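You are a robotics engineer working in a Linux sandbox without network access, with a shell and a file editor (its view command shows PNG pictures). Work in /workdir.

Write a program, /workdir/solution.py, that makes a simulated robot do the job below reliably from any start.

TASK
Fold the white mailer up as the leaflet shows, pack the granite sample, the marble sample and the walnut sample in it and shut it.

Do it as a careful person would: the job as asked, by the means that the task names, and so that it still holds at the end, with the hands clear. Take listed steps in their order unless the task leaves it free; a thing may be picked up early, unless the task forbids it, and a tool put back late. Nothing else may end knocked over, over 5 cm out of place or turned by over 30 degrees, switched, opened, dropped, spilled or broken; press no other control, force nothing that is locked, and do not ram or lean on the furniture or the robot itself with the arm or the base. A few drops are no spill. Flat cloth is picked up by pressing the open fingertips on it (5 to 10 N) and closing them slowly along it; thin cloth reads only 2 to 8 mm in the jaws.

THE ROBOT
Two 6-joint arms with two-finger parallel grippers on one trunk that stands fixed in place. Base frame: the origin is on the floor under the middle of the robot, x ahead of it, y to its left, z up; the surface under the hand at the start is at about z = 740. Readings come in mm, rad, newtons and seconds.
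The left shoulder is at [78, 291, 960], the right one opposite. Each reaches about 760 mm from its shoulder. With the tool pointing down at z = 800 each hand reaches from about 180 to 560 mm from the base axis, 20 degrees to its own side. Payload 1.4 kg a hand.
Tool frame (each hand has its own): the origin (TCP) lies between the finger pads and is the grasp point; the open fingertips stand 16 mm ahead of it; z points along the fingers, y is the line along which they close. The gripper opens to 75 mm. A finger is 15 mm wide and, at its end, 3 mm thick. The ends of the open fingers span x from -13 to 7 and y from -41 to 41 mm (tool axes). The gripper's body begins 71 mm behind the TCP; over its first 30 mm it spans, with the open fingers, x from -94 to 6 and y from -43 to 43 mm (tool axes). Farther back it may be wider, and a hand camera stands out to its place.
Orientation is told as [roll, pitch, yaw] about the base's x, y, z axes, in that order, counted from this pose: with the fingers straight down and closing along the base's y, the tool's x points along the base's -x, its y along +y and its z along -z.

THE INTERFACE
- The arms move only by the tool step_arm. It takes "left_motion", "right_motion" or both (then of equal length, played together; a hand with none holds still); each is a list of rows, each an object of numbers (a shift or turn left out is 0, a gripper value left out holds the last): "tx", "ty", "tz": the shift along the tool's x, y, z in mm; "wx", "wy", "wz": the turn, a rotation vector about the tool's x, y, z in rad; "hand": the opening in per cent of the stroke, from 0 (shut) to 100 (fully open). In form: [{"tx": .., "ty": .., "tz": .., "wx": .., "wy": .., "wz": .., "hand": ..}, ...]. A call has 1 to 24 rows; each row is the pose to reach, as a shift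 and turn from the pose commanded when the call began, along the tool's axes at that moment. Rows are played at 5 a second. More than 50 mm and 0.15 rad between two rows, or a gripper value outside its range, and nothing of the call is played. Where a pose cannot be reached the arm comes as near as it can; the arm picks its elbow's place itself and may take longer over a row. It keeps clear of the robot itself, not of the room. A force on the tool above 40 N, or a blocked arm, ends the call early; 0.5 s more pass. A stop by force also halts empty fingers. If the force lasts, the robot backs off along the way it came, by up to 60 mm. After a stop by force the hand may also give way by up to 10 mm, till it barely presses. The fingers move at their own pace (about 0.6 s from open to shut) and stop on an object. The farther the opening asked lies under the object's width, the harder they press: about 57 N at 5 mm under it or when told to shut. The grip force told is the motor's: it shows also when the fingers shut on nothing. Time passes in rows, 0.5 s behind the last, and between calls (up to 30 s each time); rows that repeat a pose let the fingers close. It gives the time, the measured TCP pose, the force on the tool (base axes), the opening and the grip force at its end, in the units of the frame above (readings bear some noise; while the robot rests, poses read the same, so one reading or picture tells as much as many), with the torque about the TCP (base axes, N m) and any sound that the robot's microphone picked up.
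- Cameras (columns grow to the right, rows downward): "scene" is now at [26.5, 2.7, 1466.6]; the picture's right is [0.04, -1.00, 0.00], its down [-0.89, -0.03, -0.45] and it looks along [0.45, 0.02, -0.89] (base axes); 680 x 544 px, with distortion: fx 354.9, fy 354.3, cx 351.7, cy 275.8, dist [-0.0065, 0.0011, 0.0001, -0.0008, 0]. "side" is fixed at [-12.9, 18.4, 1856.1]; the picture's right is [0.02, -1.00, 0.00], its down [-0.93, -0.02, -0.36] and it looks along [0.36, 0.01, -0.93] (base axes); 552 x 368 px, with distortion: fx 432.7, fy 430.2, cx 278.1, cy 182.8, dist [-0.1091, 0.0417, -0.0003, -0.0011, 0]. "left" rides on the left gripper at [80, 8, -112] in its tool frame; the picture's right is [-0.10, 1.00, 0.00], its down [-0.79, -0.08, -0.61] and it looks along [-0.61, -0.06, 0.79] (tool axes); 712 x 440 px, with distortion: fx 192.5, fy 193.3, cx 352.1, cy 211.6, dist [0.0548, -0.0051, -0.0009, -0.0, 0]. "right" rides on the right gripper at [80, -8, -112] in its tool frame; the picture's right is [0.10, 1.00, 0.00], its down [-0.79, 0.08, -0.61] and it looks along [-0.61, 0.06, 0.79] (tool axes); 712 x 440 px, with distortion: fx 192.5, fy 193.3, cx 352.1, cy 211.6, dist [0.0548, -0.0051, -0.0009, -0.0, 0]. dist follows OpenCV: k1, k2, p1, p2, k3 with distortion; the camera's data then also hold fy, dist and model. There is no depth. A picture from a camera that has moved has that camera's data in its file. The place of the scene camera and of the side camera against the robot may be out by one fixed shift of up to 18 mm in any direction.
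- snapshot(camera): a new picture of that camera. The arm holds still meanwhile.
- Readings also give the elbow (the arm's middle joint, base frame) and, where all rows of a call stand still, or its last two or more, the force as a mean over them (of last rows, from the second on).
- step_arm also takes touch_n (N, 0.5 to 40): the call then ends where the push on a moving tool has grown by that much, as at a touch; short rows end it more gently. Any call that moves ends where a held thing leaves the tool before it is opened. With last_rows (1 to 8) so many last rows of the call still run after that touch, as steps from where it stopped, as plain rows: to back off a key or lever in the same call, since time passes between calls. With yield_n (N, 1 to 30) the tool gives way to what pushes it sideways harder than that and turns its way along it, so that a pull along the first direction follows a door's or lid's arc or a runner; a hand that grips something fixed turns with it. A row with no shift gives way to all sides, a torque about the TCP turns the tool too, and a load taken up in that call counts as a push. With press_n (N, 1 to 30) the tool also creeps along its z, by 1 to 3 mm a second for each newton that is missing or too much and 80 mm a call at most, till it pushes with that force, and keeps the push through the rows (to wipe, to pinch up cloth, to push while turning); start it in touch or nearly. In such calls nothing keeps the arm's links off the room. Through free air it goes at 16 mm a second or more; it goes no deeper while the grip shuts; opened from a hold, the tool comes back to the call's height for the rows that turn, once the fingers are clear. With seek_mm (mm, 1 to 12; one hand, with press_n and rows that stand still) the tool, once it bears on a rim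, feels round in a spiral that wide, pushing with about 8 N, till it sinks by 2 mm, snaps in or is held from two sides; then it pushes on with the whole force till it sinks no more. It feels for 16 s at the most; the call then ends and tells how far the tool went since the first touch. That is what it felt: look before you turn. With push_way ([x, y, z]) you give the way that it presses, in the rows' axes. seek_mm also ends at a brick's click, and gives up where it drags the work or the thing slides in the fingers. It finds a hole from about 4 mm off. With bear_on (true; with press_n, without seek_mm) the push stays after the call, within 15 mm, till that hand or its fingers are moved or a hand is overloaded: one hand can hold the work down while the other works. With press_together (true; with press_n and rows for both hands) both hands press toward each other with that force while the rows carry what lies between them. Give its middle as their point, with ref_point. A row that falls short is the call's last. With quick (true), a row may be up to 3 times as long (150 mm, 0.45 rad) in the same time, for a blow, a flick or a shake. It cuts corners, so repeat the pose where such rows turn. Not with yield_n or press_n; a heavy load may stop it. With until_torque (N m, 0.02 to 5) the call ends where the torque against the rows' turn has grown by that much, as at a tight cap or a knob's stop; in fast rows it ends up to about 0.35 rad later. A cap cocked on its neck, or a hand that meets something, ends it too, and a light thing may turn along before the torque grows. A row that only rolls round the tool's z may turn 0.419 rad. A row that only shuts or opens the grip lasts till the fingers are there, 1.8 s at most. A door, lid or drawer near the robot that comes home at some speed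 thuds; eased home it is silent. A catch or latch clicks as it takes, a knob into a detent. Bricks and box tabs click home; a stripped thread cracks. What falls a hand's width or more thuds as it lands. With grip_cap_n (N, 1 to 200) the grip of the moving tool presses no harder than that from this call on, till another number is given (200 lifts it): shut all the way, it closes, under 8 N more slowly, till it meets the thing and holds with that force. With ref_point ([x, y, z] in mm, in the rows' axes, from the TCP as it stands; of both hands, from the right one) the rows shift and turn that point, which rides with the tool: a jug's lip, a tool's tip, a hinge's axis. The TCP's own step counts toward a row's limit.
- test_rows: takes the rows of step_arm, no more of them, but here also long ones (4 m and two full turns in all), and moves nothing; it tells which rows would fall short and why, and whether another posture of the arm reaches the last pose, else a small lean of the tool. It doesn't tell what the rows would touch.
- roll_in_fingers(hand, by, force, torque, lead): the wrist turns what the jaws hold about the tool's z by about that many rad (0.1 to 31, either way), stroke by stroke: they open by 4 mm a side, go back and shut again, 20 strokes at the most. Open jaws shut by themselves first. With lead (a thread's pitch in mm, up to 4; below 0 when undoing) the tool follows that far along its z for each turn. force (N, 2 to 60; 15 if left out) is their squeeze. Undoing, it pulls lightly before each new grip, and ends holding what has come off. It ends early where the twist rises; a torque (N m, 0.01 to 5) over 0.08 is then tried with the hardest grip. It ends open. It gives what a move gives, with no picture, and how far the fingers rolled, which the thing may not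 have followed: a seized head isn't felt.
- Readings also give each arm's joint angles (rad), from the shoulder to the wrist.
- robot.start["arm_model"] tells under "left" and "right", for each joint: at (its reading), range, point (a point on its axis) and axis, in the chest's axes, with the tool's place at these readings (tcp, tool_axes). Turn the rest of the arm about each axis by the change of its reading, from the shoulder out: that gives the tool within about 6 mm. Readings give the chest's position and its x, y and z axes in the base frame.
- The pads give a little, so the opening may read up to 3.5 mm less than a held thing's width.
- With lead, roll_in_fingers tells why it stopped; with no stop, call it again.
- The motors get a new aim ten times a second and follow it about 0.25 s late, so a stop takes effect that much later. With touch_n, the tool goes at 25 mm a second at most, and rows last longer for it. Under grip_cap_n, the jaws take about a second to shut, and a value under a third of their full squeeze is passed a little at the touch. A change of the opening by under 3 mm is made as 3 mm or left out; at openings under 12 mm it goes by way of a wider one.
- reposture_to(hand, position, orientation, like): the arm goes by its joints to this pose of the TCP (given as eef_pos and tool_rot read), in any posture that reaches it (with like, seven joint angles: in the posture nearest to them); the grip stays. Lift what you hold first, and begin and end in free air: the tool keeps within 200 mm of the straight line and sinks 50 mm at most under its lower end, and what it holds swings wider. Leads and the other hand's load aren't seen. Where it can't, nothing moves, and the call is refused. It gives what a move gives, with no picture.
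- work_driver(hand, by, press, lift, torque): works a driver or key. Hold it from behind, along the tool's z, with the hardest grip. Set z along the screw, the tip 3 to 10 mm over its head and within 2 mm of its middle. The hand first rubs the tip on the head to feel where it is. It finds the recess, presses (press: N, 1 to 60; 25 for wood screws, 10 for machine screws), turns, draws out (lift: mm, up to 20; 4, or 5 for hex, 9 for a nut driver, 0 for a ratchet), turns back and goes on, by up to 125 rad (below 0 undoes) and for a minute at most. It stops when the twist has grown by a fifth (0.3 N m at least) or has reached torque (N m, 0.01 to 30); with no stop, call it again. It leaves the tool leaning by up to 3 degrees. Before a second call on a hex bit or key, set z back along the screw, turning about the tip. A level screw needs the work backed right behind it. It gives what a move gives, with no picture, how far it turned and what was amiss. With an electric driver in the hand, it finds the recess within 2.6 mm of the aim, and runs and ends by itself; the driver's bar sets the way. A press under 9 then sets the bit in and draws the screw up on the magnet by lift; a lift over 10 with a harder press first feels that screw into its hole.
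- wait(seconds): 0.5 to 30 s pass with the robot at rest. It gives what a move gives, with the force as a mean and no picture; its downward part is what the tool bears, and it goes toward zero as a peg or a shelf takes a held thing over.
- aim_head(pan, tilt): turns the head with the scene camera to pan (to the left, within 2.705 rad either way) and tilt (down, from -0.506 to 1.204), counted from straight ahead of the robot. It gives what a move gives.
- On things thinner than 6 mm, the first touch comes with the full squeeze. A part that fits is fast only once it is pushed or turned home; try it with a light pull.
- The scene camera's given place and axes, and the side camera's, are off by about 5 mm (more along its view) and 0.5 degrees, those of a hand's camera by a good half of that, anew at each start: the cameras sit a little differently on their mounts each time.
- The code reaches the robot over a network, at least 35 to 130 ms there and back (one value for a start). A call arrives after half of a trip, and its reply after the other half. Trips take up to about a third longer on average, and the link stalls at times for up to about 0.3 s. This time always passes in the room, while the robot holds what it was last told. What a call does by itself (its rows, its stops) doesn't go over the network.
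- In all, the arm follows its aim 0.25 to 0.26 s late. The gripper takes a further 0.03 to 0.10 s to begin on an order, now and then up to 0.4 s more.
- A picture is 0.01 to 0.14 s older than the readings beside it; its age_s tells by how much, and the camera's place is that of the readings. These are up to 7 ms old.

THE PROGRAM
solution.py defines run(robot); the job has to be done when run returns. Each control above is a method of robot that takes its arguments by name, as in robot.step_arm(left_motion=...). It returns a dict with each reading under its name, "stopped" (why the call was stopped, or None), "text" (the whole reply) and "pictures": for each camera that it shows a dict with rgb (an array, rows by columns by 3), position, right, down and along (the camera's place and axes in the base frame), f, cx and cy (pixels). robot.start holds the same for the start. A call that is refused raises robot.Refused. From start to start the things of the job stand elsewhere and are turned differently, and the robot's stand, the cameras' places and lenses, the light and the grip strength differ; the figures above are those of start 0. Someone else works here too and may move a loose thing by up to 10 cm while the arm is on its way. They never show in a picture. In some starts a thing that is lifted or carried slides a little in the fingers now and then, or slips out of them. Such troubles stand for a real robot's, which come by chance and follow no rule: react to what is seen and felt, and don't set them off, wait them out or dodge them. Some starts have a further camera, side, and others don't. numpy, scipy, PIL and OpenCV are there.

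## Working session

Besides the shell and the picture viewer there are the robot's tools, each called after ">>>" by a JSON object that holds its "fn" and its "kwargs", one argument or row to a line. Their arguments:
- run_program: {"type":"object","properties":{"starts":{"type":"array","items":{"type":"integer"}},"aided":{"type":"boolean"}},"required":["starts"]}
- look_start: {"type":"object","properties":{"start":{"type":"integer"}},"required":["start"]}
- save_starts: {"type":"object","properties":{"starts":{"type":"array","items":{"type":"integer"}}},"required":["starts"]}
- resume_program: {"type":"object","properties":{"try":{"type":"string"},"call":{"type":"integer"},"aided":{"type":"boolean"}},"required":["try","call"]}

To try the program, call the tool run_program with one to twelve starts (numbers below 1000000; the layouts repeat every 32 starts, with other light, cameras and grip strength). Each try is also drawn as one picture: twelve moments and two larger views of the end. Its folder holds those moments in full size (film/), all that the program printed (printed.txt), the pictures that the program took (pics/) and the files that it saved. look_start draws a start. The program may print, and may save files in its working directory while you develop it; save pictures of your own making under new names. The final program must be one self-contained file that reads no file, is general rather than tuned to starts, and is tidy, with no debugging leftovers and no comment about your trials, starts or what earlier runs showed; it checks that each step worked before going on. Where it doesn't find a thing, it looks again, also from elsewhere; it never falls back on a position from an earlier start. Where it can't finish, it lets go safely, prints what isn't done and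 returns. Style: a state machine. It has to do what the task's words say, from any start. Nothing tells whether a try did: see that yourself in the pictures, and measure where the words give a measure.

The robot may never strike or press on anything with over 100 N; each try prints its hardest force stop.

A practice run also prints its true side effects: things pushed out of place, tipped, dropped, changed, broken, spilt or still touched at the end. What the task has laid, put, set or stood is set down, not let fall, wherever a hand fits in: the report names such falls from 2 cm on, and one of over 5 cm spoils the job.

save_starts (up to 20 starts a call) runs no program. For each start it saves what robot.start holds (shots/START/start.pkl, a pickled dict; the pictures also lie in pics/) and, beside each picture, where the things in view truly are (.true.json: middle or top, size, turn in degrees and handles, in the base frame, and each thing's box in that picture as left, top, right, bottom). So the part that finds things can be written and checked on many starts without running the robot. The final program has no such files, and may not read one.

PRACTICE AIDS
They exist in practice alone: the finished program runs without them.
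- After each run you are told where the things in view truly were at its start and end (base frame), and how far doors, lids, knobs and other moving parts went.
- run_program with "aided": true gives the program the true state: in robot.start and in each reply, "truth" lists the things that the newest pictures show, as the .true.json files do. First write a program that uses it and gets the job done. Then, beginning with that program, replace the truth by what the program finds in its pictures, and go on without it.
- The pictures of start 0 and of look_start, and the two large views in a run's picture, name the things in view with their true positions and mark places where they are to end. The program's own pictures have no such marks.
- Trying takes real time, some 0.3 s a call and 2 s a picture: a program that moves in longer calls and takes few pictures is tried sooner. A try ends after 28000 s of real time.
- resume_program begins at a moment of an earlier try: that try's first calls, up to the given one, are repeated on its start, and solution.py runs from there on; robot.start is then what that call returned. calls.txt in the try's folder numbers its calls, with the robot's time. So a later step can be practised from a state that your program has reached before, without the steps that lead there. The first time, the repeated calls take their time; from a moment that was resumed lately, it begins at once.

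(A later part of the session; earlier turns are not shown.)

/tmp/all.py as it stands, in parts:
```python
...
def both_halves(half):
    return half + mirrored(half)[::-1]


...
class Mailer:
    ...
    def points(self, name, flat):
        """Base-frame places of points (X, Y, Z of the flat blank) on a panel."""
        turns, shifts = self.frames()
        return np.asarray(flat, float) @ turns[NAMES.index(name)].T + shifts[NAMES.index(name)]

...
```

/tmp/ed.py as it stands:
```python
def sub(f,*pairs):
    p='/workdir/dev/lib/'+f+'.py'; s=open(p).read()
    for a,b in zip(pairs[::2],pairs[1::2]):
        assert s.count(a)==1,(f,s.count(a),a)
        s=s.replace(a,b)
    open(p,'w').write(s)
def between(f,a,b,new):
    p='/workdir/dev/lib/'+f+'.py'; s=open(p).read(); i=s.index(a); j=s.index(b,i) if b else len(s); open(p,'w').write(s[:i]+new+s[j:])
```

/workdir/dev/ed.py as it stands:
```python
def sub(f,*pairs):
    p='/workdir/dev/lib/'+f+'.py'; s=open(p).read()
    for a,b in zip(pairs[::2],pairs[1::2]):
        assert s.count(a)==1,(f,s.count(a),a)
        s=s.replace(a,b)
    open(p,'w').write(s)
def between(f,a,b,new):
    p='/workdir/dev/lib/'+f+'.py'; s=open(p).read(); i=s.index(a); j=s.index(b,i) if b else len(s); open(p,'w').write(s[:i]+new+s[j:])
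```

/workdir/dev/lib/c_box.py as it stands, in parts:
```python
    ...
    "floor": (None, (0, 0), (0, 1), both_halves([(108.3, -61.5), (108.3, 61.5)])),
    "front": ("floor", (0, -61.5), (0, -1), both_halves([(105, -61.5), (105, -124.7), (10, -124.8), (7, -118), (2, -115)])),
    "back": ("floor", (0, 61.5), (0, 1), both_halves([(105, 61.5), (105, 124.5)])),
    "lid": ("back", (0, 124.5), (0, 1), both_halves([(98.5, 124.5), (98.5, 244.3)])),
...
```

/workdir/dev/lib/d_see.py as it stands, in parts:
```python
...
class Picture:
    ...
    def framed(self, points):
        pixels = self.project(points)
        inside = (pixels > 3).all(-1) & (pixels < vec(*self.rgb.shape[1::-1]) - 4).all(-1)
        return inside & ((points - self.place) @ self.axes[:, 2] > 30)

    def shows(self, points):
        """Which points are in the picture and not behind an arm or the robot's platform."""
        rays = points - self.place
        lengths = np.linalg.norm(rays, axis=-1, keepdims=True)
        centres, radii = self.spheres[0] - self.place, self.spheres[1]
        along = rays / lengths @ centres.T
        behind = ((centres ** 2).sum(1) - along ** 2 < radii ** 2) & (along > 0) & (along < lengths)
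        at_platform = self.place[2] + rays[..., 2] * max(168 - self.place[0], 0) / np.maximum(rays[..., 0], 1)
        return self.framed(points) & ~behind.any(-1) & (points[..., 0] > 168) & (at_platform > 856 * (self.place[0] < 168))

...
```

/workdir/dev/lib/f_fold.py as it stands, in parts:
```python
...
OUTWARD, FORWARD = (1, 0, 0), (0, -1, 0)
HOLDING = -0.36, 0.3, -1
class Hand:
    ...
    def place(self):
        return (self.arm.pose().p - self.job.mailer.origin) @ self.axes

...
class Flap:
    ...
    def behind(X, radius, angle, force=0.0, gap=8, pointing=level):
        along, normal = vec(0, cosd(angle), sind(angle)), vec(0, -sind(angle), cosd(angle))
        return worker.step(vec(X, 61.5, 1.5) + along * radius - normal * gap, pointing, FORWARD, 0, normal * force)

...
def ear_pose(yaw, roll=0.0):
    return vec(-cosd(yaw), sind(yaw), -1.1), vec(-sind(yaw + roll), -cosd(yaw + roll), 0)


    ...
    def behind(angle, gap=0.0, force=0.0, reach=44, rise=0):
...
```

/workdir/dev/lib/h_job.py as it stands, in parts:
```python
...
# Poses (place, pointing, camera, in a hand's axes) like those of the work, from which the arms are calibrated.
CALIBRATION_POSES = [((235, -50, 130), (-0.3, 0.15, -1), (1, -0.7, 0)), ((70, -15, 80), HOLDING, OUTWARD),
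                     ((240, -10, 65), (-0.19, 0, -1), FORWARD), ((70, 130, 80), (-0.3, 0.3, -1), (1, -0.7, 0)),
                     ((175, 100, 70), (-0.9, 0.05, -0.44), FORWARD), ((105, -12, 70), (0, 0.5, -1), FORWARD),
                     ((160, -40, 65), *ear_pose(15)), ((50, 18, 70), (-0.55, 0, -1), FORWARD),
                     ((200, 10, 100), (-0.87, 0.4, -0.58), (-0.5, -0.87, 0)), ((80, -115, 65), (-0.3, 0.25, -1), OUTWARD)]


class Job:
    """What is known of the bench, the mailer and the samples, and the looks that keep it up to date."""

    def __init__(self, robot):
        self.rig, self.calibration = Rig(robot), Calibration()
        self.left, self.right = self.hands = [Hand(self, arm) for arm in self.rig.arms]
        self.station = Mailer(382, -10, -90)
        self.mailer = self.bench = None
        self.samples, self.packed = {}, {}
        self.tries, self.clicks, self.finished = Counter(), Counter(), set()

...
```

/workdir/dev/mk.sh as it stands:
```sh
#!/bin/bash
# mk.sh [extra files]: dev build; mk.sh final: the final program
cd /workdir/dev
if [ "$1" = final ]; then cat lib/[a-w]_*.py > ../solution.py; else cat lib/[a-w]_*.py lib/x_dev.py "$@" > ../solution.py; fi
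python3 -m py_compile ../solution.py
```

```bash
cd /workdir/dev; sed -n 44,58p lib/d_see.py; cat > /tmp/e.py <<'E'
exec(open('/workdir/dev/ed.py').read())
sub('c_box','''    "front": ("floor", (0, -61.5), (0, -1), both_halves([(105, -61.5), (105, -124.7), (10, -124.8), (7, -118), (2, -115)])),''',
'''    "front": ("floor", (0, -61.5), (0, -1),
              both_halves([(105, -61.5), (105, -124.7), (10, -124.8), (7, -118), (2, -115)])),''')
sub('d_see','''        return self.framed(points) & ~behind.any(-1) & (points[..., 0] > 168) & (at_platform > 856 * (self.place[0] < 168))''',
'''        past_platform = (points[..., 0] > 168) & (at_platform > 856 * (self.place[0] < 168))
        return self.framed(points) & ~behind.any(-1) & past_platform''')
between('h_job','CALIBRATION_POSES = [','\n\nclass Job','''CALIBRATION_POSES = [
    ((235, -50, 130), (-0.3, 0.15, -1), (1, -0.7, 0)), ((70, -15, 80), HOLDING, OUTWARD),
    ((240, -10, 65), (-0.19, 0, -1), FORWARD), ((70, 130, 80), (-0.3, 0.3, -1), (1, -0.7, 0)),
    ((175, 100, 70), (-0.9, 0.05, -0.44), FORWARD), ((105, -12, 70), (0, 0.5, -1), FORWARD),
    ((160, -40, 65), *ear_pose(15)), ((50, 18, 70), (-0.55, 0, -1), FORWARD),
    ((200, 10, 100), (-0.87, 0.4, -0.58), (-0.5, -0.87, 0)), ((80, -115, 65), (-0.3, 0.25, -1), OUTWARD),
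]
''')
E
python3 /tmp/e.py; awk 'length>120{print FILENAME": "FNR": "$0}' lib/[a-w]_*.py; ./mk.sh && python3 off.py 382 -10 -90
```

```text
        pixels = self.project(points)
        inside = (pixels > 3).all(-1) & (pixels < vec(*self.rgb.shape[1::-1]) - 4).all(-1)
        return inside & ((points - self.place) @ self.axes[:, 2] > 30)

    def shows(self, points):
        """Which points are in the picture and not behind an arm or the robot's platform."""
        rays = points - self.place
        lengths = np.linalg.norm(rays, axis=-1, keepdims=True)
        centres, radii = self.spheres[0] - self.place, self.spheres[1]
        along = rays / lengths @ centres.T
        behind = ((centres ** 2).sum(1) - along ** 2 < radii ** 2) & (along > 0) & (along < lengths)
        at_platform = self.place[2] + rays[..., 2] * max(168 - self.place[0], 0) / np.maximum(rays[..., 0], 1)
        return self.framed(points) & ~behind.any(-1) & (points[..., 0] > 168) & (at_platform > 856 * (self.place[0] < 168))

    def look_up(self, image, pixels):
left side : links=20
right side : links=20
rows 2727 calls 274
```

>>> {"fn": "run_program", "kwargs": {
  "starts": [38,51,36,42,32,34,44,46,48,53],
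  "aided": true
}}

```text
start 38: the program ran to its end; ended at 1218 s after 649 calls; force stops 0; side effects: none; picture: runs/078_start38/film.png
truly, at the start (base frame, mm): white mailer middle [453.0, -138.0, 741.0], turned 2.0 degrees; granite sample middle [389.0, 235.0, 749.0], turned -35.0 degrees; white mailer inside top [452.0, -134.0, 743.0], turned 2.0 degrees; marble sample middle [637.0, 264.0, 749.0], turned 43.0 degrees; walnut sample middle [572.0, -373.0, 749.0], turned -27.0 degrees; white mailer left front ear middle [324.0, -235.0, 741.0], turned to -0.0 degrees (shut 90.0, open 0.0); white mailer left lid wing middle [324.0, 42.0, 741.0], turned to 0.0 degrees (shut 90.0, open 0.0); white mailer left outer wall middle [313.0, -144.0, 741.0], turned to -0.0 degrees (shut 90.0, open 0.0); white mailer front wall middle [457.0, -231.0, 741.0], turned to 0.0 degrees (shut 90.0, open 0.0); white mailer left wall top middle [278.0, -145.0, 741.0], turned to -0.0 degrees (shut 90.0, open 0.0); white mailer tuck flap middle [441.0, 134.0, 741.0], turned to -0.0 degrees (shut 90.0, open 0.0); white mailer left inner wall middle [244.0, -147.0, 741.0], turned to -0.0 degrees (shut 90.0, open 0.0); white mailer lid middle [445.0, 46.0, 741.0], turned to -0.0 degrees (shut 90.0, open 0.0); white mailer left back ear middle [316.0, -52.0, 741.0], turned to 0.0 degrees (shut 90.0, open 0.0); white mailer back wall middle [449.0, -45.0, 741.0], turned to -0.0 degrees (shut 90.0, open 0.0); white mailer right front ear middle [589.0, -224.0, 741.0], turned to -0.0 degrees (shut 90.0, open 0.0)
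truly, at the end (base frame, mm): white mailer middle [373.0, -14.0, 742.0], turned -90.0 degrees; white mailer inside top [377.0, -14.0, 743.0], turned -90.0 degrees; marble sample middle [379.0, -13.0, 752.0], turned 89.0 degrees; walnut sample middle [374.0, -65.0, 752.0], turned -89.0 degrees; white mailer right wall top middle [373.0, -119.0, 805.0], turned to 89.5 degrees (shut 90.0, open 0.0); white mailer left wall top middle [373.0, 91.0, 804.0], turned to 94.9 degrees (shut 90.0, open 0.0); white mailer right outer wall middle [373.0, -122.0, 773.0], turned to 89.6 degrees (shut 90.0, open 0.0); white mailer left outer wall middle [373.0, 95.0, 773.0], turned to 89.6 degrees (shut 90.0, open 0.0); white mailer right back ear middle [406.0, -119.0, 771.0], turned to 89.6 degrees (shut 90.0, open 0.0); white mailer left back ear middle [407.0, 91.0, 771.0], turned to 89.6 degrees (shut 90.0, open 0.0); white mailer right inner wall middle [373.0, -115.0, 774.0], turned to 89.8 degrees (shut 90.0, open 0.0); white mailer right lid wing middle [373.0, -110.0, 779.0], turned to 93.2 degrees (shut 90.0, open 0.0); white mailer left inner wall middle [373.0, 88.0, 773.0], turned to 85.4 degrees (shut 90.0, open 0.0); white mailer left lid wing middle [373.0, 81.0, 779.0], turned to 94.1 degrees (shut 90.0, open 0.0); white mailer right front ear middle [338.0, -119.0, 772.0], turned to 89.5 degrees (shut 90.0, open 0.0); white mailer left front ear middle [339.0, 91.0, 772.0], turned to 89.5 degrees (shut 90.0, open 0.0)
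truly, parts that move: white mailer left front ear turns from 90 (shut) to 0 (open) degrees: -0 at the start, -73.7 to 157.8 on the way, 89.5 at the end; white mailer left lid wing turns from 90 (shut) to 0 (open) degrees: 0 at the start, 0 to 158.9 on the way, 94.1 at the end; white mailer left outer wall turns from 90 (shut) to 0 (open) degrees: -0 at the start, -0.1 to 90.4 on the way, 89.6 at the end; white mailer front wall turns from 90 (shut) to 0 (open) degrees: 0 at the start, 0 to 159.6 on the way, 89.2 at the end; white mailer left wall top turns from 90 (shut) to 0 (open) degrees: -0 at the start, -0 to 98.3 on the way, 94.9 at the end; white mailer tuck flap turns from 90 (shut) to 0 (open) degrees: -0 at the start, -0 to 123.2 on the way, 88.6 at the end; white mailer left inner wall turns from 90 (shut) to 0 (open) degrees: -0 at the start, -0 to 109.6 on the way, 85.4 at the end; white mailer lid turns from 90 (shut) to 0 (open) degrees: -0 at the start, -23.1 to 91 on the way, 91 at the end
end None {'bring mailer': 1, 'place mailer': 1, 'pack marble': 1}

start 51: the program ran to its end; ended at 1274 s after 673 calls; force stops 0; side effects: none; picture: runs/078_start51/film.png
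truly, at the start (base frame, mm): white mailer middle [343.0, 57.0, 741.0], turned -143.0 degrees; granite sample middle [216.0, 379.0, 749.0], turned -100.0 degrees; white mailer inside top [346.0, 54.0, 743.0], turned -143.0 degrees; marble sample middle [444.0, 483.0, 749.0], turned 45.0 degrees; walnut sample middle [451.0, -370.0, 749.0], turned 14.0 degrees; white mailer right outer wall middle [231.0, -27.0, 741.0], turned to 0.0 degrees (shut 90.0, open 0.0); white mailer right back ear middle [293.0, -96.0, 741.0], turned to 0.0 degrees (shut 90.0, open 0.0); white mailer right wall top middle [204.0, -48.0, 741.0], turned to 0.0 degrees (shut 90.0, open 0.0); white mailer right inner wall middle [176.0, -68.0, 741.0], turned to 0.0 degrees (shut 90.0, open 0.0); white mailer back wall middle [399.0, -17.0, 741.0], turned to -0.0 degrees (shut 90.0, open 0.0); white mailer right front ear middle [182.0, 51.0, 741.0], turned to -0.0 degrees (shut 90.0, open 0.0); white mailer left front ear middle [394.0, 210.0, 741.0], turned to -0.0 degrees (shut 90.0, open 0.0); white mailer right lid wing middle [358.0, -163.0, 741.0], turned to 0.0 degrees (shut 90.0, open 0.0); white mailer front wall middle [288.0, 131.0, 741.0], turned to 0.0 degrees (shut 90.0, open 0.0); white mailer lid middle [454.0, -90.0, 741.0], turned to -0.0 degrees (shut 90.0, open 0.0); white mailer left outer wall middle [455.0, 141.0, 741.0], turned to 0.0 degrees (shut 90.0, open 0.0)
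truly, at the end (base frame, mm): white mailer middle [380.0, -12.0, 741.0], turned -91.0 degrees; white mailer inside top [384.0, -12.0, 743.0], turned -91.0 degrees; marble sample middle [383.0, -8.0, 752.0], turned 87.0 degrees; walnut sample middle [387.0, -60.0, 752.0], turned 90.0 degrees; white mailer left wall top middle [381.0, 93.0, 805.0], turned to 87.5 degrees (shut 90.0, open 0.0); white mailer right wall top middle [379.0, -117.0, 805.0], turned to 88.6 degrees (shut 90.0, open 0.0); white mailer left outer wall middle [381.0, 97.0, 773.0], turned to 89.6 degrees (shut 90.0, open 0.0); white mailer left back ear middle [415.0, 93.0, 771.0], turned to 89.6 degrees (shut 90.0, open 0.0); white mailer right outer wall middle [379.0, -120.0, 773.0], turned to 89.6 degrees (shut 90.0, open 0.0); white mailer left inner wall middle [381.0, 89.0, 774.0], turned to 91.8 degrees (shut 90.0, open 0.0); white mailer right back ear middle [413.0, -117.0, 771.0], turned to 89.6 degrees (shut 90.0, open 0.0); white mailer left lid wing middle [382.0, 84.0, 779.0], turned to 93.7 degrees (shut 90.0, open 0.0); white mailer right inner wall middle [379.0, -113.0, 774.0], turned to 90.8 degrees (shut 90.0, open 0.0); white mailer left front ear middle [347.0, 94.0, 772.0], turned to 89.5 degrees (shut 90.0, open 0.0); white mailer right front ear middle [345.0, -117.0, 772.0], turned to 89.5 degrees (shut 90.0, open 0.0); white mailer lid middle [381.0, -12.0, 802.0], turned to 91.3 degrees (shut 90.0, open 0.0)
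truly, parts that move: white mailer right outer wall turns from 90 (shut) to 0 (open) degrees: 0 at the start, 0 to 90.5 on the way, 89.6 at the end; white mailer right back ear turns from 90 (shut) to 0 (open) degrees: 0 at the start, -42.8 to 159.6 on the way, 89.6 at the end; white mailer right wall top turns from 90 (shut) to 0 (open) degrees: 0 at the start, 0 to 99.1 on the way, 88.6 at the end; white mailer right inner wall turns from 90 (shut) to 0 (open) degrees: 0 at the start, -0.1 to 109.3 on the way, 90.8 at the end; white mailer back wall turns from 90 (shut) to 0 (open) degrees: -0 at the start, -0 to 151.8 on the way, 90.9 at the end; white mailer right front ear turns from 90 (shut) to 0 (open) degrees: -0 at the start, -72.5 to 161.2 on the way, 89.5 at the end; white mailer left front ear turns from 90 (shut) to 0 (open) degrees: -0 at the start, -72.5 to 157.8 on the way, 89.5 at the end; white mailer right lid wing turns from 90 (shut) to 0 (open) degrees: 0 at the start, -35.7 to 161.3 on the way, 95.5 at the end
pack granite: a move ended early: stopped in row 4 (left hand): the held thing left the tool; the commanded pose is now the measured one
end None {'find samples': 1, 'place mailer': 1, 'right ears': 1, 'pack granite': 2}

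start 36: the program ran to its end; ended at 1170 s after 613 calls; force stops 0; side effects: none; picture: runs/078_start36/film.png
truly, at the start (base frame, mm): white mailer middle [405.0, -99.0, 741.0], turned -75.0 degrees; granite sample middle [289.0, 268.0, 749.0], turned 132.0 degrees; white mailer inside top [409.0, -98.0, 743.0], turned -75.0 degrees; marble sample middle [259.0, 404.0, 749.0], turned -34.0 degrees; walnut sample middle [197.0, -192.0, 749.0], turned 3.0 degrees; white mailer front wall middle [315.0, -122.0, 741.0], turned to 0.0 degrees (shut 90.0, open 0.0); white mailer left inner wall middle [352.0, 104.0, 741.0], turned to 0.0 degrees (shut 90.0, open 0.0); white mailer left wall top middle [361.0, 71.0, 741.0], turned to 0.0 degrees (shut 90.0, open 0.0); white mailer left front ear middle [283.0, 6.0, 741.0], turned to -0.0 degrees (shut 90.0, open 0.0); white mailer left outer wall middle [370.0, 37.0, 741.0], turned to 0.0 degrees (shut 90.0, open 0.0); white mailer left back ear middle [460.0, 52.0, 741.0], turned to 0.0 degrees (shut 90.0, open 0.0); white mailer right front ear middle [349.0, -250.0, 741.0], turned to -0.0 degrees (shut 90.0, open 0.0); white mailer right outer wall middle [440.0, -234.0, 741.0], turned to 0.0 degrees (shut 90.0, open 0.0); white mailer back wall middle [495.0, -75.0, 741.0], turned to -0.0 degrees (shut 90.0, open 0.0); white mailer right wall top middle [449.0, -268.0, 741.0], turned to 0.0 degrees (shut 90.0, open 0.0); white mailer left lid wing middle [554.0, 64.0, 741.0], turned to 0.0 degrees (shut 90.0, open 0.0)
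truly, at the end (base frame, mm): white mailer middle [376.0, -52.0, 741.0], turned -88.0 degrees; granite sample middle [376.0, 1.0, 752.0], turned 91.0 degrees; white mailer inside top [380.0, -52.0, 743.0], turned -88.0 degrees; marble sample middle [380.0, -50.0, 752.0], turned -89.0 degrees; walnut sample middle [382.0, -102.0, 752.0], turned -89.0 degrees; white mailer right wall top middle [380.0, -157.0, 804.0], turned to 92.8 degrees (shut 90.0, open 0.0); white mailer right outer wall middle [380.0, -161.0, 773.0], turned to 89.6 degrees (shut 90.0, open 0.0); white mailer left wall top middle [372.0, 53.0, 805.0], turned to 87.2 degrees (shut 90.0, open 0.0); white mailer right inner wall middle [379.0, -154.0, 773.0], turned to 86.5 degrees (shut 90.0, open 0.0); white mailer right back ear middle [413.0, -156.0, 771.0], turned to 89.6 degrees (shut 90.0, open 0.0); white mailer right lid wing middle [380.0, -147.0, 779.0], turned to 95.0 degrees (shut 90.0, open 0.0); white mailer right front ear middle [345.0, -159.0, 772.0], turned to 89.5 degrees (shut 90.0, open 0.0); white mailer left outer wall middle [371.0, 56.0, 773.0], turned to 89.6 degrees (shut 90.0, open 0.0); white mailer left back ear middle [405.0, 54.0, 771.0], turned to 89.6 degrees (shut 90.0, open 0.0); white mailer left inner wall middle [372.0, 49.0, 774.0], turned to 92.1 degrees (shut 90.0, open 0.0); white mailer left lid wing middle [372.0, 44.0, 779.0], turned to 91.8 degrees (shut 90.0, open 0.0)
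truly, parts that move: white mailer front wall turns from 90 (shut) to 0 (open) degrees: 0 at the start, 0 to 159.7 on the way, 89.3 at the end; white mailer left inner wall turns from 90 (shut) to 0 (open) degrees: 0 at the start, 0 to 109.6 on the way, 92.1 at the end; white mailer left wall top turns from 90 (shut) to 0 (open) degrees: 0 at the start, 0 to 98.3 on the way, 87.2 at the end; white mailer left front ear turns from 90 (shut) to 0 (open) degrees: -0 at the start, -74.1 to 157.7 on the way, 89.6 at the end; white mailer left outer wall turns from 90 (shut) to 0 (open) degrees: 0 at the start, -0.1 to 90.4 on the way, 89.6 at the end; white mailer left back ear turns from 90 (shut) to 0 (open) degrees: 0 at the start, -48.8 to 156.7 on the way, 89.6 at the end; white mailer right front ear turns from 90 (shut) to 0 (open) degrees: -0 at the start, -74.1 to 159.5 on the way, 89.5 at the end; white mailer right outer wall turns from 90 (shut) to 0 (open) degrees: 0 at the start, 0 to 90.5 on the way, 89.6 at the end
end None {'pack marble': 1, 'pack walnut': 1}

start 42: the program ran to its end; ended at 497 s after 336 calls; force stops 0; side effects: none; picture: runs/078_start42/film.png
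truly, at the start (base frame, mm): white mailer middle [283.0, 25.0, 741.0], turned -80.0 degrees; granite sample middle [222.0, 404.0, 749.0], turned -110.0 degrees; white mailer inside top [287.0, 26.0, 743.0], turned -80.0 degrees; marble sample middle [409.0, 321.0, 749.0], turned -87.0 degrees; walnut sample middle [479.0, -182.0, 749.0], turned -68.0 degrees; white mailer right outer wall middle [307.0, -113.0, 741.0], turned to 0.0 degrees (shut 90.0, open 0.0); white mailer right front ear middle [216.0, -121.0, 741.0], turned to -0.0 degrees (shut 90.0, open 0.0); white mailer left inner wall middle [248.0, 231.0, 741.0], turned to 0.0 degrees (shut 90.0, open 0.0); white mailer right wall top middle [313.0, -147.0, 741.0], turned to 0.0 degrees (shut 90.0, open 0.0); white mailer front wall middle [192.0, 9.0, 741.0], turned to 0.0 degrees (shut 90.0, open 0.0); white mailer left wall top middle [254.0, 197.0, 741.0], turned to 0.0 degrees (shut 90.0, open 0.0); white mailer right back ear middle [396.0, -90.0, 741.0], turned to 0.0 degrees (shut 90.0, open 0.0); white mailer right inner wall middle [319.0, -181.0, 741.0], turned to 0.0 degrees (shut 90.0, open 0.0); white mailer back wall middle [375.0, 41.0, 741.0], turned to -0.0 degrees (shut 90.0, open 0.0); white mailer left outer wall middle [260.0, 163.0, 741.0], turned to 0.0 degrees (shut 90.0, open 0.0); white mailer left back ear middle [351.0, 171.0, 741.0], turned to 0.0 degrees (shut 90.0, open 0.0)
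truly, at the end (base frame, mm): white mailer middle [399.0, -10.0, 742.0], turned -88.0 degrees; granite sample middle [222.0, 404.0, 749.0], turned -110.0 degrees; white mailer inside top [403.0, -10.0, 743.0], turned -88.0 degrees; marble sample middle [409.0, 321.0, 749.0], turned -87.0 degrees; walnut sample middle [476.0, -362.0, 749.0], turned -91.0 degrees; white mailer left inner wall middle [391.0, 199.0, 742.0], turned to 0.0 degrees (shut 90.0, open 0.0); white mailer right inner wall middle [406.0, -219.0, 742.0], turned to 0.0 degrees (shut 90.0, open 0.0); white mailer left wall top middle [393.0, 165.0, 742.0], turned to 0.0 degrees (shut 90.0, open 0.0); white mailer right wall top middle [405.0, -185.0, 742.0], turned to 0.0 degrees (shut 90.0, open 0.0); white mailer right front ear middle [312.0, -146.0, 743.0], turned to 0.2 degrees (shut 90.0, open 0.0); white mailer left front ear middle [302.0, 119.0, 743.0], turned to 0.0 degrees (shut 90.0, open 0.0); white mailer left outer wall middle [394.0, 130.0, 742.0], turned to -0.0 degrees (shut 90.0, open 0.0); white mailer right outer wall middle [404.0, -150.0, 742.0], turned to -0.0 degrees (shut 90.0, open 0.0); white mailer left back ear middle [486.0, 126.0, 742.0], turned to 0.3 degrees (shut 90.0, open 0.0); white mailer right back ear middle [495.0, -139.0, 742.0], turned to 0.1 degrees (shut 90.0, open 0.0); white mailer front wall middle [306.0, -13.0, 743.0], turned to 2.2 degrees (shut 90.0, open 0.0)
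truly, parts that move: white mailer right outer wall turns from 90 (shut) to 0 (open) degrees: 0 at the start, 0 to 0.1 on the way, -0 at the end; white mailer right front ear turns from 90 (shut) to 0 (open) degrees: -0 at the start, -0 to 0.2 on the way, 0.2 at the end; white mailer left inner wall turns from 90 (shut) to 0 (open) degrees: 0 at the start, 0 to 0 on the way, 0 at the end; white mailer right wall top turns from 90 (shut) to 0 (open) degrees: 0 at the start, 0 to 0 on the way, 0 at the end; white mailer front wall turns from 90 (shut) to 0 (open) degrees: 0 at the start, 0 to 2.2 on the way, 2.2 at the end; white mailer left wall top turns from 90 (shut) to 0 (open) degrees: 0 at the start, 0 to 0 on the way, 0 at the end; white mailer right back ear turns from 90 (shut) to 0 (open) degrees: 0 at the start, 0 to 0.1 on the way, 0.1 at the end; white mailer right inner wall turns from 90 (shut) to 0 (open) degrees: 0 at the start, 0 to 0 on the way, 0 at the end
front wall: the front wall slipped off the finger
front wall: the front wall slipped off the finger
front wall: the front wall slipped off the finger
front wall: the front wall slipped off the finger
front wall: the front wall slipped off the finger
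end front wall {'front wall': 4, 'place mailer': 2}

start 32: the program ran to its end; ended at 1214 s after 668 calls; force stops 1, the hardest at 40 N; side effects: none; picture: runs/078_start32/film.png
truly, at the start (base frame, mm): white mailer middle [340.0, -38.0, 741.0], turned -83.0 degrees; granite sample middle [283.0, 331.0, 749.0], turned -8.0 degrees; white mailer inside top [344.0, -37.0, 743.0], turned -83.0 degrees; marble sample middle [475.0, 270.0, 749.0], turned -80.0 degrees; walnut sample middle [514.0, -388.0, 749.0], turned 160.0 degrees; white mailer left inner wall middle [313.0, 170.0, 741.0], turned to 0.0 degrees (shut 90.0, open 0.0); white mailer left wall top middle [318.0, 136.0, 741.0], turned to 0.0 degrees (shut 90.0, open 0.0); white mailer left back ear middle [414.0, 105.0, 741.0], turned to 0.0 degrees (shut 90.0, open 0.0); white mailer left outer wall middle [322.0, 101.0, 741.0], turned to 0.0 degrees (shut 90.0, open 0.0); white mailer left lid wing middle [509.0, 105.0, 741.0], turned to 0.0 degrees (shut 90.0, open 0.0); white mailer left front ear middle [232.0, 82.0, 741.0], turned to -0.0 degrees (shut 90.0, open 0.0); white mailer back wall middle [432.0, -26.0, 741.0], turned to -0.0 degrees (shut 90.0, open 0.0); white mailer right inner wall middle [366.0, -245.0, 741.0], turned to 0.0 degrees (shut 90.0, open 0.0); white mailer lid middle [523.0, -14.0, 741.0], turned to -0.0 degrees (shut 90.0, open 0.0); white mailer right wall top middle [362.0, -211.0, 741.0], turned to 0.0 degrees (shut 90.0, open 0.0); white mailer right front ear middle [266.0, -180.0, 741.0], turned to -0.0 degrees (shut 90.0, open 0.0)
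truly, at the end (base frame, mm): white mailer middle [372.0, -10.0, 741.0], turned -92.0 degrees; granite sample middle [372.0, 36.0, 752.0], turned -90.0 degrees; white mailer inside top [376.0, -10.0, 743.0], turned -92.0 degrees; marble sample middle [380.0, -16.0, 752.0], turned -92.0 degrees; walnut sample middle [377.0, -62.0, 752.0], turned 90.0 degrees; white mailer left wall top middle [376.0, 95.0, 804.0], turned to 94.7 degrees (shut 90.0, open 0.0); white mailer right wall top middle [369.0, -115.0, 805.0], turned to 87.3 degrees (shut 90.0, open 0.0); white mailer left outer wall middle [376.0, 98.0, 773.0], turned to 89.6 degrees (shut 90.0, open 0.0); white mailer right outer wall middle [368.0, -119.0, 773.0], turned to 89.6 degrees (shut 90.0, open 0.0); white mailer right back ear middle [402.0, -116.0, 771.0], turned to 89.6 degrees (shut 90.0, open 0.0); white mailer left lid wing middle [373.0, 85.0, 787.0], turned to 94.6 degrees (shut 90.0, open 0.0); white mailer right lid wing middle [366.0, -106.0, 787.0], turned to 93.4 degrees (shut 90.0, open 0.0); white mailer left back ear middle [409.0, 94.0, 771.0], turned to 89.6 degrees (shut 90.0, open 0.0); white mailer left inner wall middle [376.0, 91.0, 773.0], turned to 84.7 degrees (shut 90.0, open 0.0); white mailer right inner wall middle [369.0, -111.0, 774.0], turned to 92.1 degrees (shut 90.0, open 0.0); white mailer left front ear middle [342.0, 96.0, 772.0], turned to 89.5 degrees (shut 90.0, open 0.0)
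truly, parts that move: white mailer left inner wall turns from 90 (shut) to 0 (open) degrees: 0 at the start, 0 to 110.1 on the way, 84.7 at the end; white mailer left wall top turns from 90 (shut) to 0 (open) degrees: 0 at the start, 0 to 98.5 on the way, 94.7 at the end; white mailer left back ear turns from 90 (shut) to 0 (open) degrees: 0 at the start, -50.4 to 158.3 on the way, 89.6 at the end; white mailer left outer wall turns from 90 (shut) to 0 (open) degrees: 0 at the start, -0.1 to 90 on the way, 89.6 at the end; white mailer left lid wing turns from 90 (shut) to 0 (open) degrees: 0 at the start, 0 to 159.7 on the way, 94.6 at the end; white mailer left front ear turns from 90 (shut) to 0 (open) degrees: -0 at the start, -73 to 157.1 on the way, 89.5 at the end; white mailer back wall turns from 90 (shut) to 0 (open) degrees: -0 at the start, -0 to 153.7 on the way, 91.1 at the end; white mailer right inner wall turns from 90 (shut) to 0 (open) degrees: 0 at the start, -1.3 to 108 on the way, 92.1 at the end
end None {'find samples': 1, 'clear bench': 2}

start 34: the program ran to its end; ended at 1221 s after 656 calls; force stops 0; side effects: none; picture: runs/078_start34/film.png
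truly, at the start (base frame, mm): white mailer middle [405.0, 173.0, 741.0], turned -116.0 degrees; granite sample middle [275.0, 417.0, 749.0], turned -57.0 degrees; white mailer inside top [409.0, 171.0, 743.0], turned -116.0 degrees; marble sample middle [572.0, 421.0, 749.0], turned -2.0 degrees; walnut sample middle [374.0, -319.0, 749.0], turned -135.0 degrees; white mailer right inner wall middle [314.0, -15.0, 741.0], turned to 0.0 degrees (shut 90.0, open 0.0); white mailer right wall top middle [329.0, 16.0, 741.0], turned to 0.0 degrees (shut 90.0, open 0.0); white mailer right outer wall middle [344.0, 47.0, 741.0], turned to 0.0 degrees (shut 90.0, open 0.0); white mailer right front ear middle [265.0, 94.0, 741.0], turned to -0.0 degrees (shut 90.0, open 0.0); white mailer right back ear middle [430.0, 14.0, 741.0], turned to 0.0 degrees (shut 90.0, open 0.0); white mailer front wall middle [322.0, 214.0, 741.0], turned to 0.0 degrees (shut 90.0, open 0.0); white mailer left front ear middle [381.0, 332.0, 741.0], turned to -0.0 degrees (shut 90.0, open 0.0); white mailer left outer wall middle [466.0, 299.0, 741.0], turned to 0.0 degrees (shut 90.0, open 0.0); white mailer right lid wing middle [519.0, -16.0, 741.0], turned to 0.0 degrees (shut 90.0, open 0.0); white mailer left wall top middle [482.0, 330.0, 741.0], turned to 0.0 degrees (shut 90.0, open 0.0); white mailer back wall middle [489.0, 132.0, 741.0], turned to -0.0 degrees (shut 90.0, open 0.0)
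truly, at the end (base frame, mm): white mailer middle [385.0, -12.0, 741.0], turned -87.0 degrees; granite sample middle [380.0, 42.0, 752.0], turned -89.0 degrees; marble sample middle [387.0, -8.0, 752.0], turned -88.0 degrees; walnut sample middle [394.0, -61.0, 752.0], turned -89.0 degrees; white mailer left wall top middle [380.0, 94.0, 805.0], turned to 86.8 degrees (shut 90.0, open 0.0); white mailer right wall top middle [390.0, -117.0, 804.0], turned to 92.4 degrees (shut 90.0, open 0.0); white mailer left outer wall middle [380.0, 97.0, 773.0], turned to 89.6 degrees (shut 90.0, open 0.0); white mailer left back ear middle [413.0, 95.0, 771.0], turned to 89.5 degrees (shut 90.0, open 0.0); white mailer right outer wall middle [390.0, -120.0, 773.0], turned to 89.6 degrees (shut 90.0, open 0.0); white mailer left inner wall middle [380.0, 90.0, 774.0], turned to 92.5 degrees (shut 90.0, open 0.0); white mailer left lid wing middle [381.0, 84.0, 779.0], turned to 92.6 degrees (shut 90.0, open 0.0); white mailer right inner wall middle [389.0, -113.0, 773.0], turned to 87.0 degrees (shut 90.0, open 0.0); white mailer right lid wing middle [390.0, -107.0, 779.0], turned to 94.7 degrees (shut 90.0, open 0.0); white mailer right front ear middle [355.0, -118.0, 772.0], turned to 89.5 degrees (shut 90.0, open 0.0); white mailer left front ear middle [346.0, 92.0, 772.0], turned to 89.5 degrees (shut 90.0, open 0.0); white mailer lid middle [385.0, -12.0, 802.0], turned to 91.4 degrees (shut 90.0, open 0.0)
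truly, parts that move: white mailer right inner wall turns from 90 (shut) to 0 (open) degrees: 0 at the start, 0 to 109.4 on the way, 87 at the end; white mailer right wall top turns from 90 (shut) to 0 (open) degrees: 0 at the start, 0 to 98.7 on the way, 92.4 at the end; white mailer right outer wall turns from 90 (shut) to 0 (open) degrees: 0 at the start, 0 to 90 on the way, 89.6 at the end; white mailer right front ear turns from 90 (shut) to 0 (open) degrees: -0 at the start, -75.5 to 156.9 on the way, 89.5 at the end; white mailer right back ear turns from 90 (shut) to 0 (open) degrees: 0 at the start, -46.2 to 159 on the way, 89.5 at the end; white mailer front wall turns from 90 (shut) to 0 (open) degrees: 0 at the start, 0 to 160.2 on the way, 89.4 at the end; white mailer left front ear turns from 90 (shut) to 0 (open) degrees: -0 at the start, -75.5 to 157.7 on the way, 89.5 at the end; white mailer left outer wall turns from 90 (shut) to 0 (open) degrees: 0 at the start, -0.1 to 90.4 on the way, 89.6 at the end
end None {'place mailer': 1, 'pack granite': 1}

start 44: the program ran to its end; ended at 1128 s after 611 calls; force stops 0; side effects: none; picture: runs/078_start44/film.png
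truly, at the start (base frame, mm): white mailer middle [454.0, -12.0, 741.0], turned -95.0 degrees; granite sample middle [627.0, 202.0, 749.0], turned -111.0 degrees; white mailer inside top [458.0, -13.0, 743.0], turned -95.0 degrees; marble sample middle [441.0, 350.0, 749.0], turned 145.0 degrees; walnut sample middle [326.0, -268.0, 749.0], turned -146.0 degrees; white mailer right front ear middle [351.0, -136.0, 741.0], turned to -0.0 degrees (shut 90.0, open 0.0); white mailer left front ear middle [374.0, 128.0, 741.0], turned to -0.0 degrees (shut 90.0, open 0.0); white mailer front wall middle [361.0, -4.0, 741.0], turned to 0.0 degrees (shut 90.0, open 0.0); white mailer left inner wall middle [473.0, 196.0, 741.0], turned to 0.0 degrees (shut 90.0, open 0.0); white mailer left wall top middle [470.0, 162.0, 741.0], turned to 0.0 degrees (shut 90.0, open 0.0); white mailer right outer wall middle [441.0, -152.0, 741.0], turned to 0.0 degrees (shut 90.0, open 0.0); white mailer left outer wall middle [466.0, 127.0, 741.0], turned to 0.0 degrees (shut 90.0, open 0.0); white mailer right wall top middle [438.0, -187.0, 741.0], turned to 0.0 degrees (shut 90.0, open 0.0); white mailer right inner wall middle [435.0, -221.0, 741.0], turned to 0.0 degrees (shut 90.0, open 0.0); white mailer right back ear middle [533.0, -153.0, 741.0], turned to 0.0 degrees (shut 90.0, open 0.0); white mailer left back ear middle [557.0, 111.0, 741.0], turned to 0.0 degrees (shut 90.0, open 0.0)
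truly, at the end (base frame, mm): white mailer middle [402.0, -16.0, 741.0], turned -90.0 degrees; granite sample middle [405.0, 32.0, 752.0], turned -92.0 degrees; white mailer inside top [406.0, -16.0, 743.0], turned -90.0 degrees; walnut sample middle [408.0, -70.0, 752.0], turned -92.0 degrees; white mailer right wall top middle [401.0, -122.0, 804.0], turned to 90.7 degrees (shut 90.0, open 0.0); white mailer left wall top middle [402.0, 89.0, 804.0], turned to 92.8 degrees (shut 90.0, open 0.0); white mailer right outer wall middle [401.0, -125.0, 773.0], turned to 89.6 degrees (shut 90.0, open 0.0); white mailer left outer wall middle [402.0, 92.0, 773.0], turned to 89.6 degrees (shut 90.0, open 0.0); white mailer right inner wall middle [401.0, -118.0, 773.0], turned to 88.7 degrees (shut 90.0, open 0.0); white mailer right lid wing middle [401.0, -112.0, 779.0], turned to 94.3 degrees (shut 90.0, open 0.0); white mailer right back ear middle [435.0, -122.0, 771.0], turned to 89.6 degrees (shut 90.0, open 0.0); white mailer left front ear middle [368.0, 89.0, 772.0], turned to 89.8 degrees (shut 90.0, open 0.0); white mailer left inner wall middle [402.0, 85.0, 773.0], turned to 86.5 degrees (shut 90.0, open 0.0); white mailer left back ear middle [436.0, 88.0, 771.0], turned to 90.0 degrees (shut 90.0, open 0.0); white mailer left lid wing middle [403.0, 77.0, 779.0], turned to 98.7 degrees (shut 90.0, open 0.0); white mailer lid middle [402.0, -16.0, 802.0], turned to 91.0 degrees (shut 90.0, open 0.0)
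truly, parts that move: white mailer right front ear turns from 90 (shut) to 0 (open) degrees: -0 at the start, -74.8 to 156.6 on the way, 89.6 at the end; white mailer left front ear turns from 90 (shut) to 0 (open) degrees: -0 at the start, -74.8 to 157.5 on the way, 89.8 at the end; white mailer front wall turns from 90 (shut) to 0 (open) degrees: 0 at the start, 0 to 160 on the way, 89.2 at the end; white mailer left inner wall turns from 90 (shut) to 0 (open) degrees: 0 at the start, 0 to 110.1 on the way, 86.5 at the end; white mailer left wall top turns from 90 (shut) to 0 (open) degrees: 0 at the start, 0 to 98.7 on the way, 92.8 at the end; white mailer right outer wall turns from 90 (shut) to 0 (open) degrees: 0 at the start, 0 to 90.3 on the way, 89.6 at the end; white mailer left outer wall turns from 90 (shut) to 0 (open) degrees: 0 at the start, -0.1 to 90.5 on the way, 89.6 at the end; white mailer right wall top turns from 90 (shut) to 0 (open) degrees: 0 at the start, 0 to 99 on the way, 90.7 at the end
end None {'clear bench': 1}

start 46: the program ran to its end; ended at 1255 s after 645 calls; force stops 0; side effects: none; picture: runs/078_start46/film.png
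truly, at the start (base frame, mm): white mailer middle [310.0, 20.0, 741.0], turned -64.0 degrees; granite sample middle [275.0, 342.0, 749.0], turned 120.0 degrees; white mailer inside top [314.0, 21.0, 743.0], turned -64.0 degrees; marble sample middle [466.0, 320.0, 749.0], turned -130.0 degrees; walnut sample middle [314.0, -365.0, 749.0], turned 142.0 degrees; white mailer left back ear middle [335.0, 179.0, 741.0], turned to 0.0 degrees (shut 90.0, open 0.0); white mailer left lid wing middle [425.0, 209.0, 741.0], turned to 0.0 degrees (shut 90.0, open 0.0); white mailer left wall top middle [234.0, 177.0, 741.0], turned to 0.0 degrees (shut 90.0, open 0.0); white mailer left inner wall middle [219.0, 208.0, 741.0], turned to 0.0 degrees (shut 90.0, open 0.0); white mailer left outer wall middle [249.0, 146.0, 741.0], turned to 0.0 degrees (shut 90.0, open 0.0); white mailer front wall middle [227.0, -21.0, 741.0], turned to 0.0 degrees (shut 90.0, open 0.0); white mailer right front ear middle [285.0, -140.0, 741.0], turned to -0.0 degrees (shut 90.0, open 0.0); white mailer right outer wall middle [371.0, -107.0, 741.0], turned to 0.0 degrees (shut 90.0, open 0.0); white mailer back wall middle [394.0, 60.0, 741.0], turned to -0.0 degrees (shut 90.0, open 0.0); white mailer right wall top middle [386.0, -138.0, 741.0], turned to 0.0 degrees (shut 90.0, open 0.0); white mailer lid middle [476.0, 100.0, 741.0], turned to -0.0 degrees (shut 90.0, open 0.0)
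truly, at the end (base frame, mm): white mailer middle [378.0, -65.0, 741.0], turned -89.0 degrees; granite sample middle [380.0, -12.0, 752.0], turned 90.0 degrees; walnut sample middle [387.0, -116.0, 752.0], turned 91.0 degrees; white mailer right wall top middle [380.0, -170.0, 805.0], turned to 87.5 degrees (shut 90.0, open 0.0); white mailer left wall top middle [377.0, 40.0, 804.0], turned to 94.9 degrees (shut 90.0, open 0.0); white mailer right outer wall middle [380.0, -173.0, 773.0], turned to 89.6 degrees (shut 90.0, open 0.0); white mailer right inner wall middle [380.0, -166.0, 774.0], turned to 91.9 degrees (shut 90.0, open 0.0); white mailer right lid wing middle [381.0, -158.0, 779.0], turned to 98.7 degrees (shut 90.0, open 0.0); white mailer left outer wall middle [377.0, 44.0, 773.0], turned to 89.6 degrees (shut 90.0, open 0.0); white mailer left back ear middle [410.0, 41.0, 771.0], turned to 89.6 degrees (shut 90.0, open 0.0); white mailer right front ear middle [346.0, -170.0, 772.0], turned to 89.5 degrees (shut 90.0, open 0.0); white mailer left inner wall middle [377.0, 37.0, 773.0], turned to 85.5 degrees (shut 90.0, open 0.0); white mailer left lid wing middle [378.0, 30.0, 779.0], turned to 96.1 degrees (shut 90.0, open 0.0); white mailer left front ear middle [343.0, 40.0, 772.0], turned to 89.5 degrees (shut 90.0, open 0.0); white mailer lid middle [379.0, -65.0, 802.0], turned to 91.4 degrees (shut 90.0, open 0.0); white mailer back wall middle [440.0, -64.0, 773.0], turned to 90.7 degrees (shut 90.0, open 0.0)
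truly, parts that move: white mailer left back ear turns from 90 (shut) to 0 (open) degrees: 0 at the start, -47.2 to 159.6 on the way, 89.6 at the end; white mailer left lid wing turns from 90 (shut) to 0 (open) degrees: 0 at the start, 0 to 162.3 on the way, 96.1 at the end; white mailer left wall top turns from 90 (shut) to 0 (open) degrees: 0 at the start, 0 to 97.9 on the way, 94.9 at the end; white mailer left inner wall turns from 90 (shut) to 0 (open) degrees: 0 at the start, -2.8 to 108.9 on the way, 85.5 at the end; white mailer left outer wall turns from 90 (shut) to 0 (open) degrees: 0 at the start, -0.1 to 90.4 on the way, 89.6 at the end; white mailer front wall turns from 90 (shut) to 0 (open) degrees: 0 at the start, 0 to 159.8 on the way, 89.4 at the end; white mailer right front ear turns from 90 (shut) to 0 (open) degrees: -0 at the start, -74.4 to 160.7 on the way, 89.5 at the end; white mailer right outer wall turns from 90 (shut) to 0 (open) degrees: 0 at the start, 0 to 90.5 on the way, 89.6 at the end
end None {'right ears': 1, 'pack granite': 1}

start 48: the program ran to its end; ended at 1161 s after 606 calls; force stops 0; side effects: none; picture: runs/078_start48/film.png
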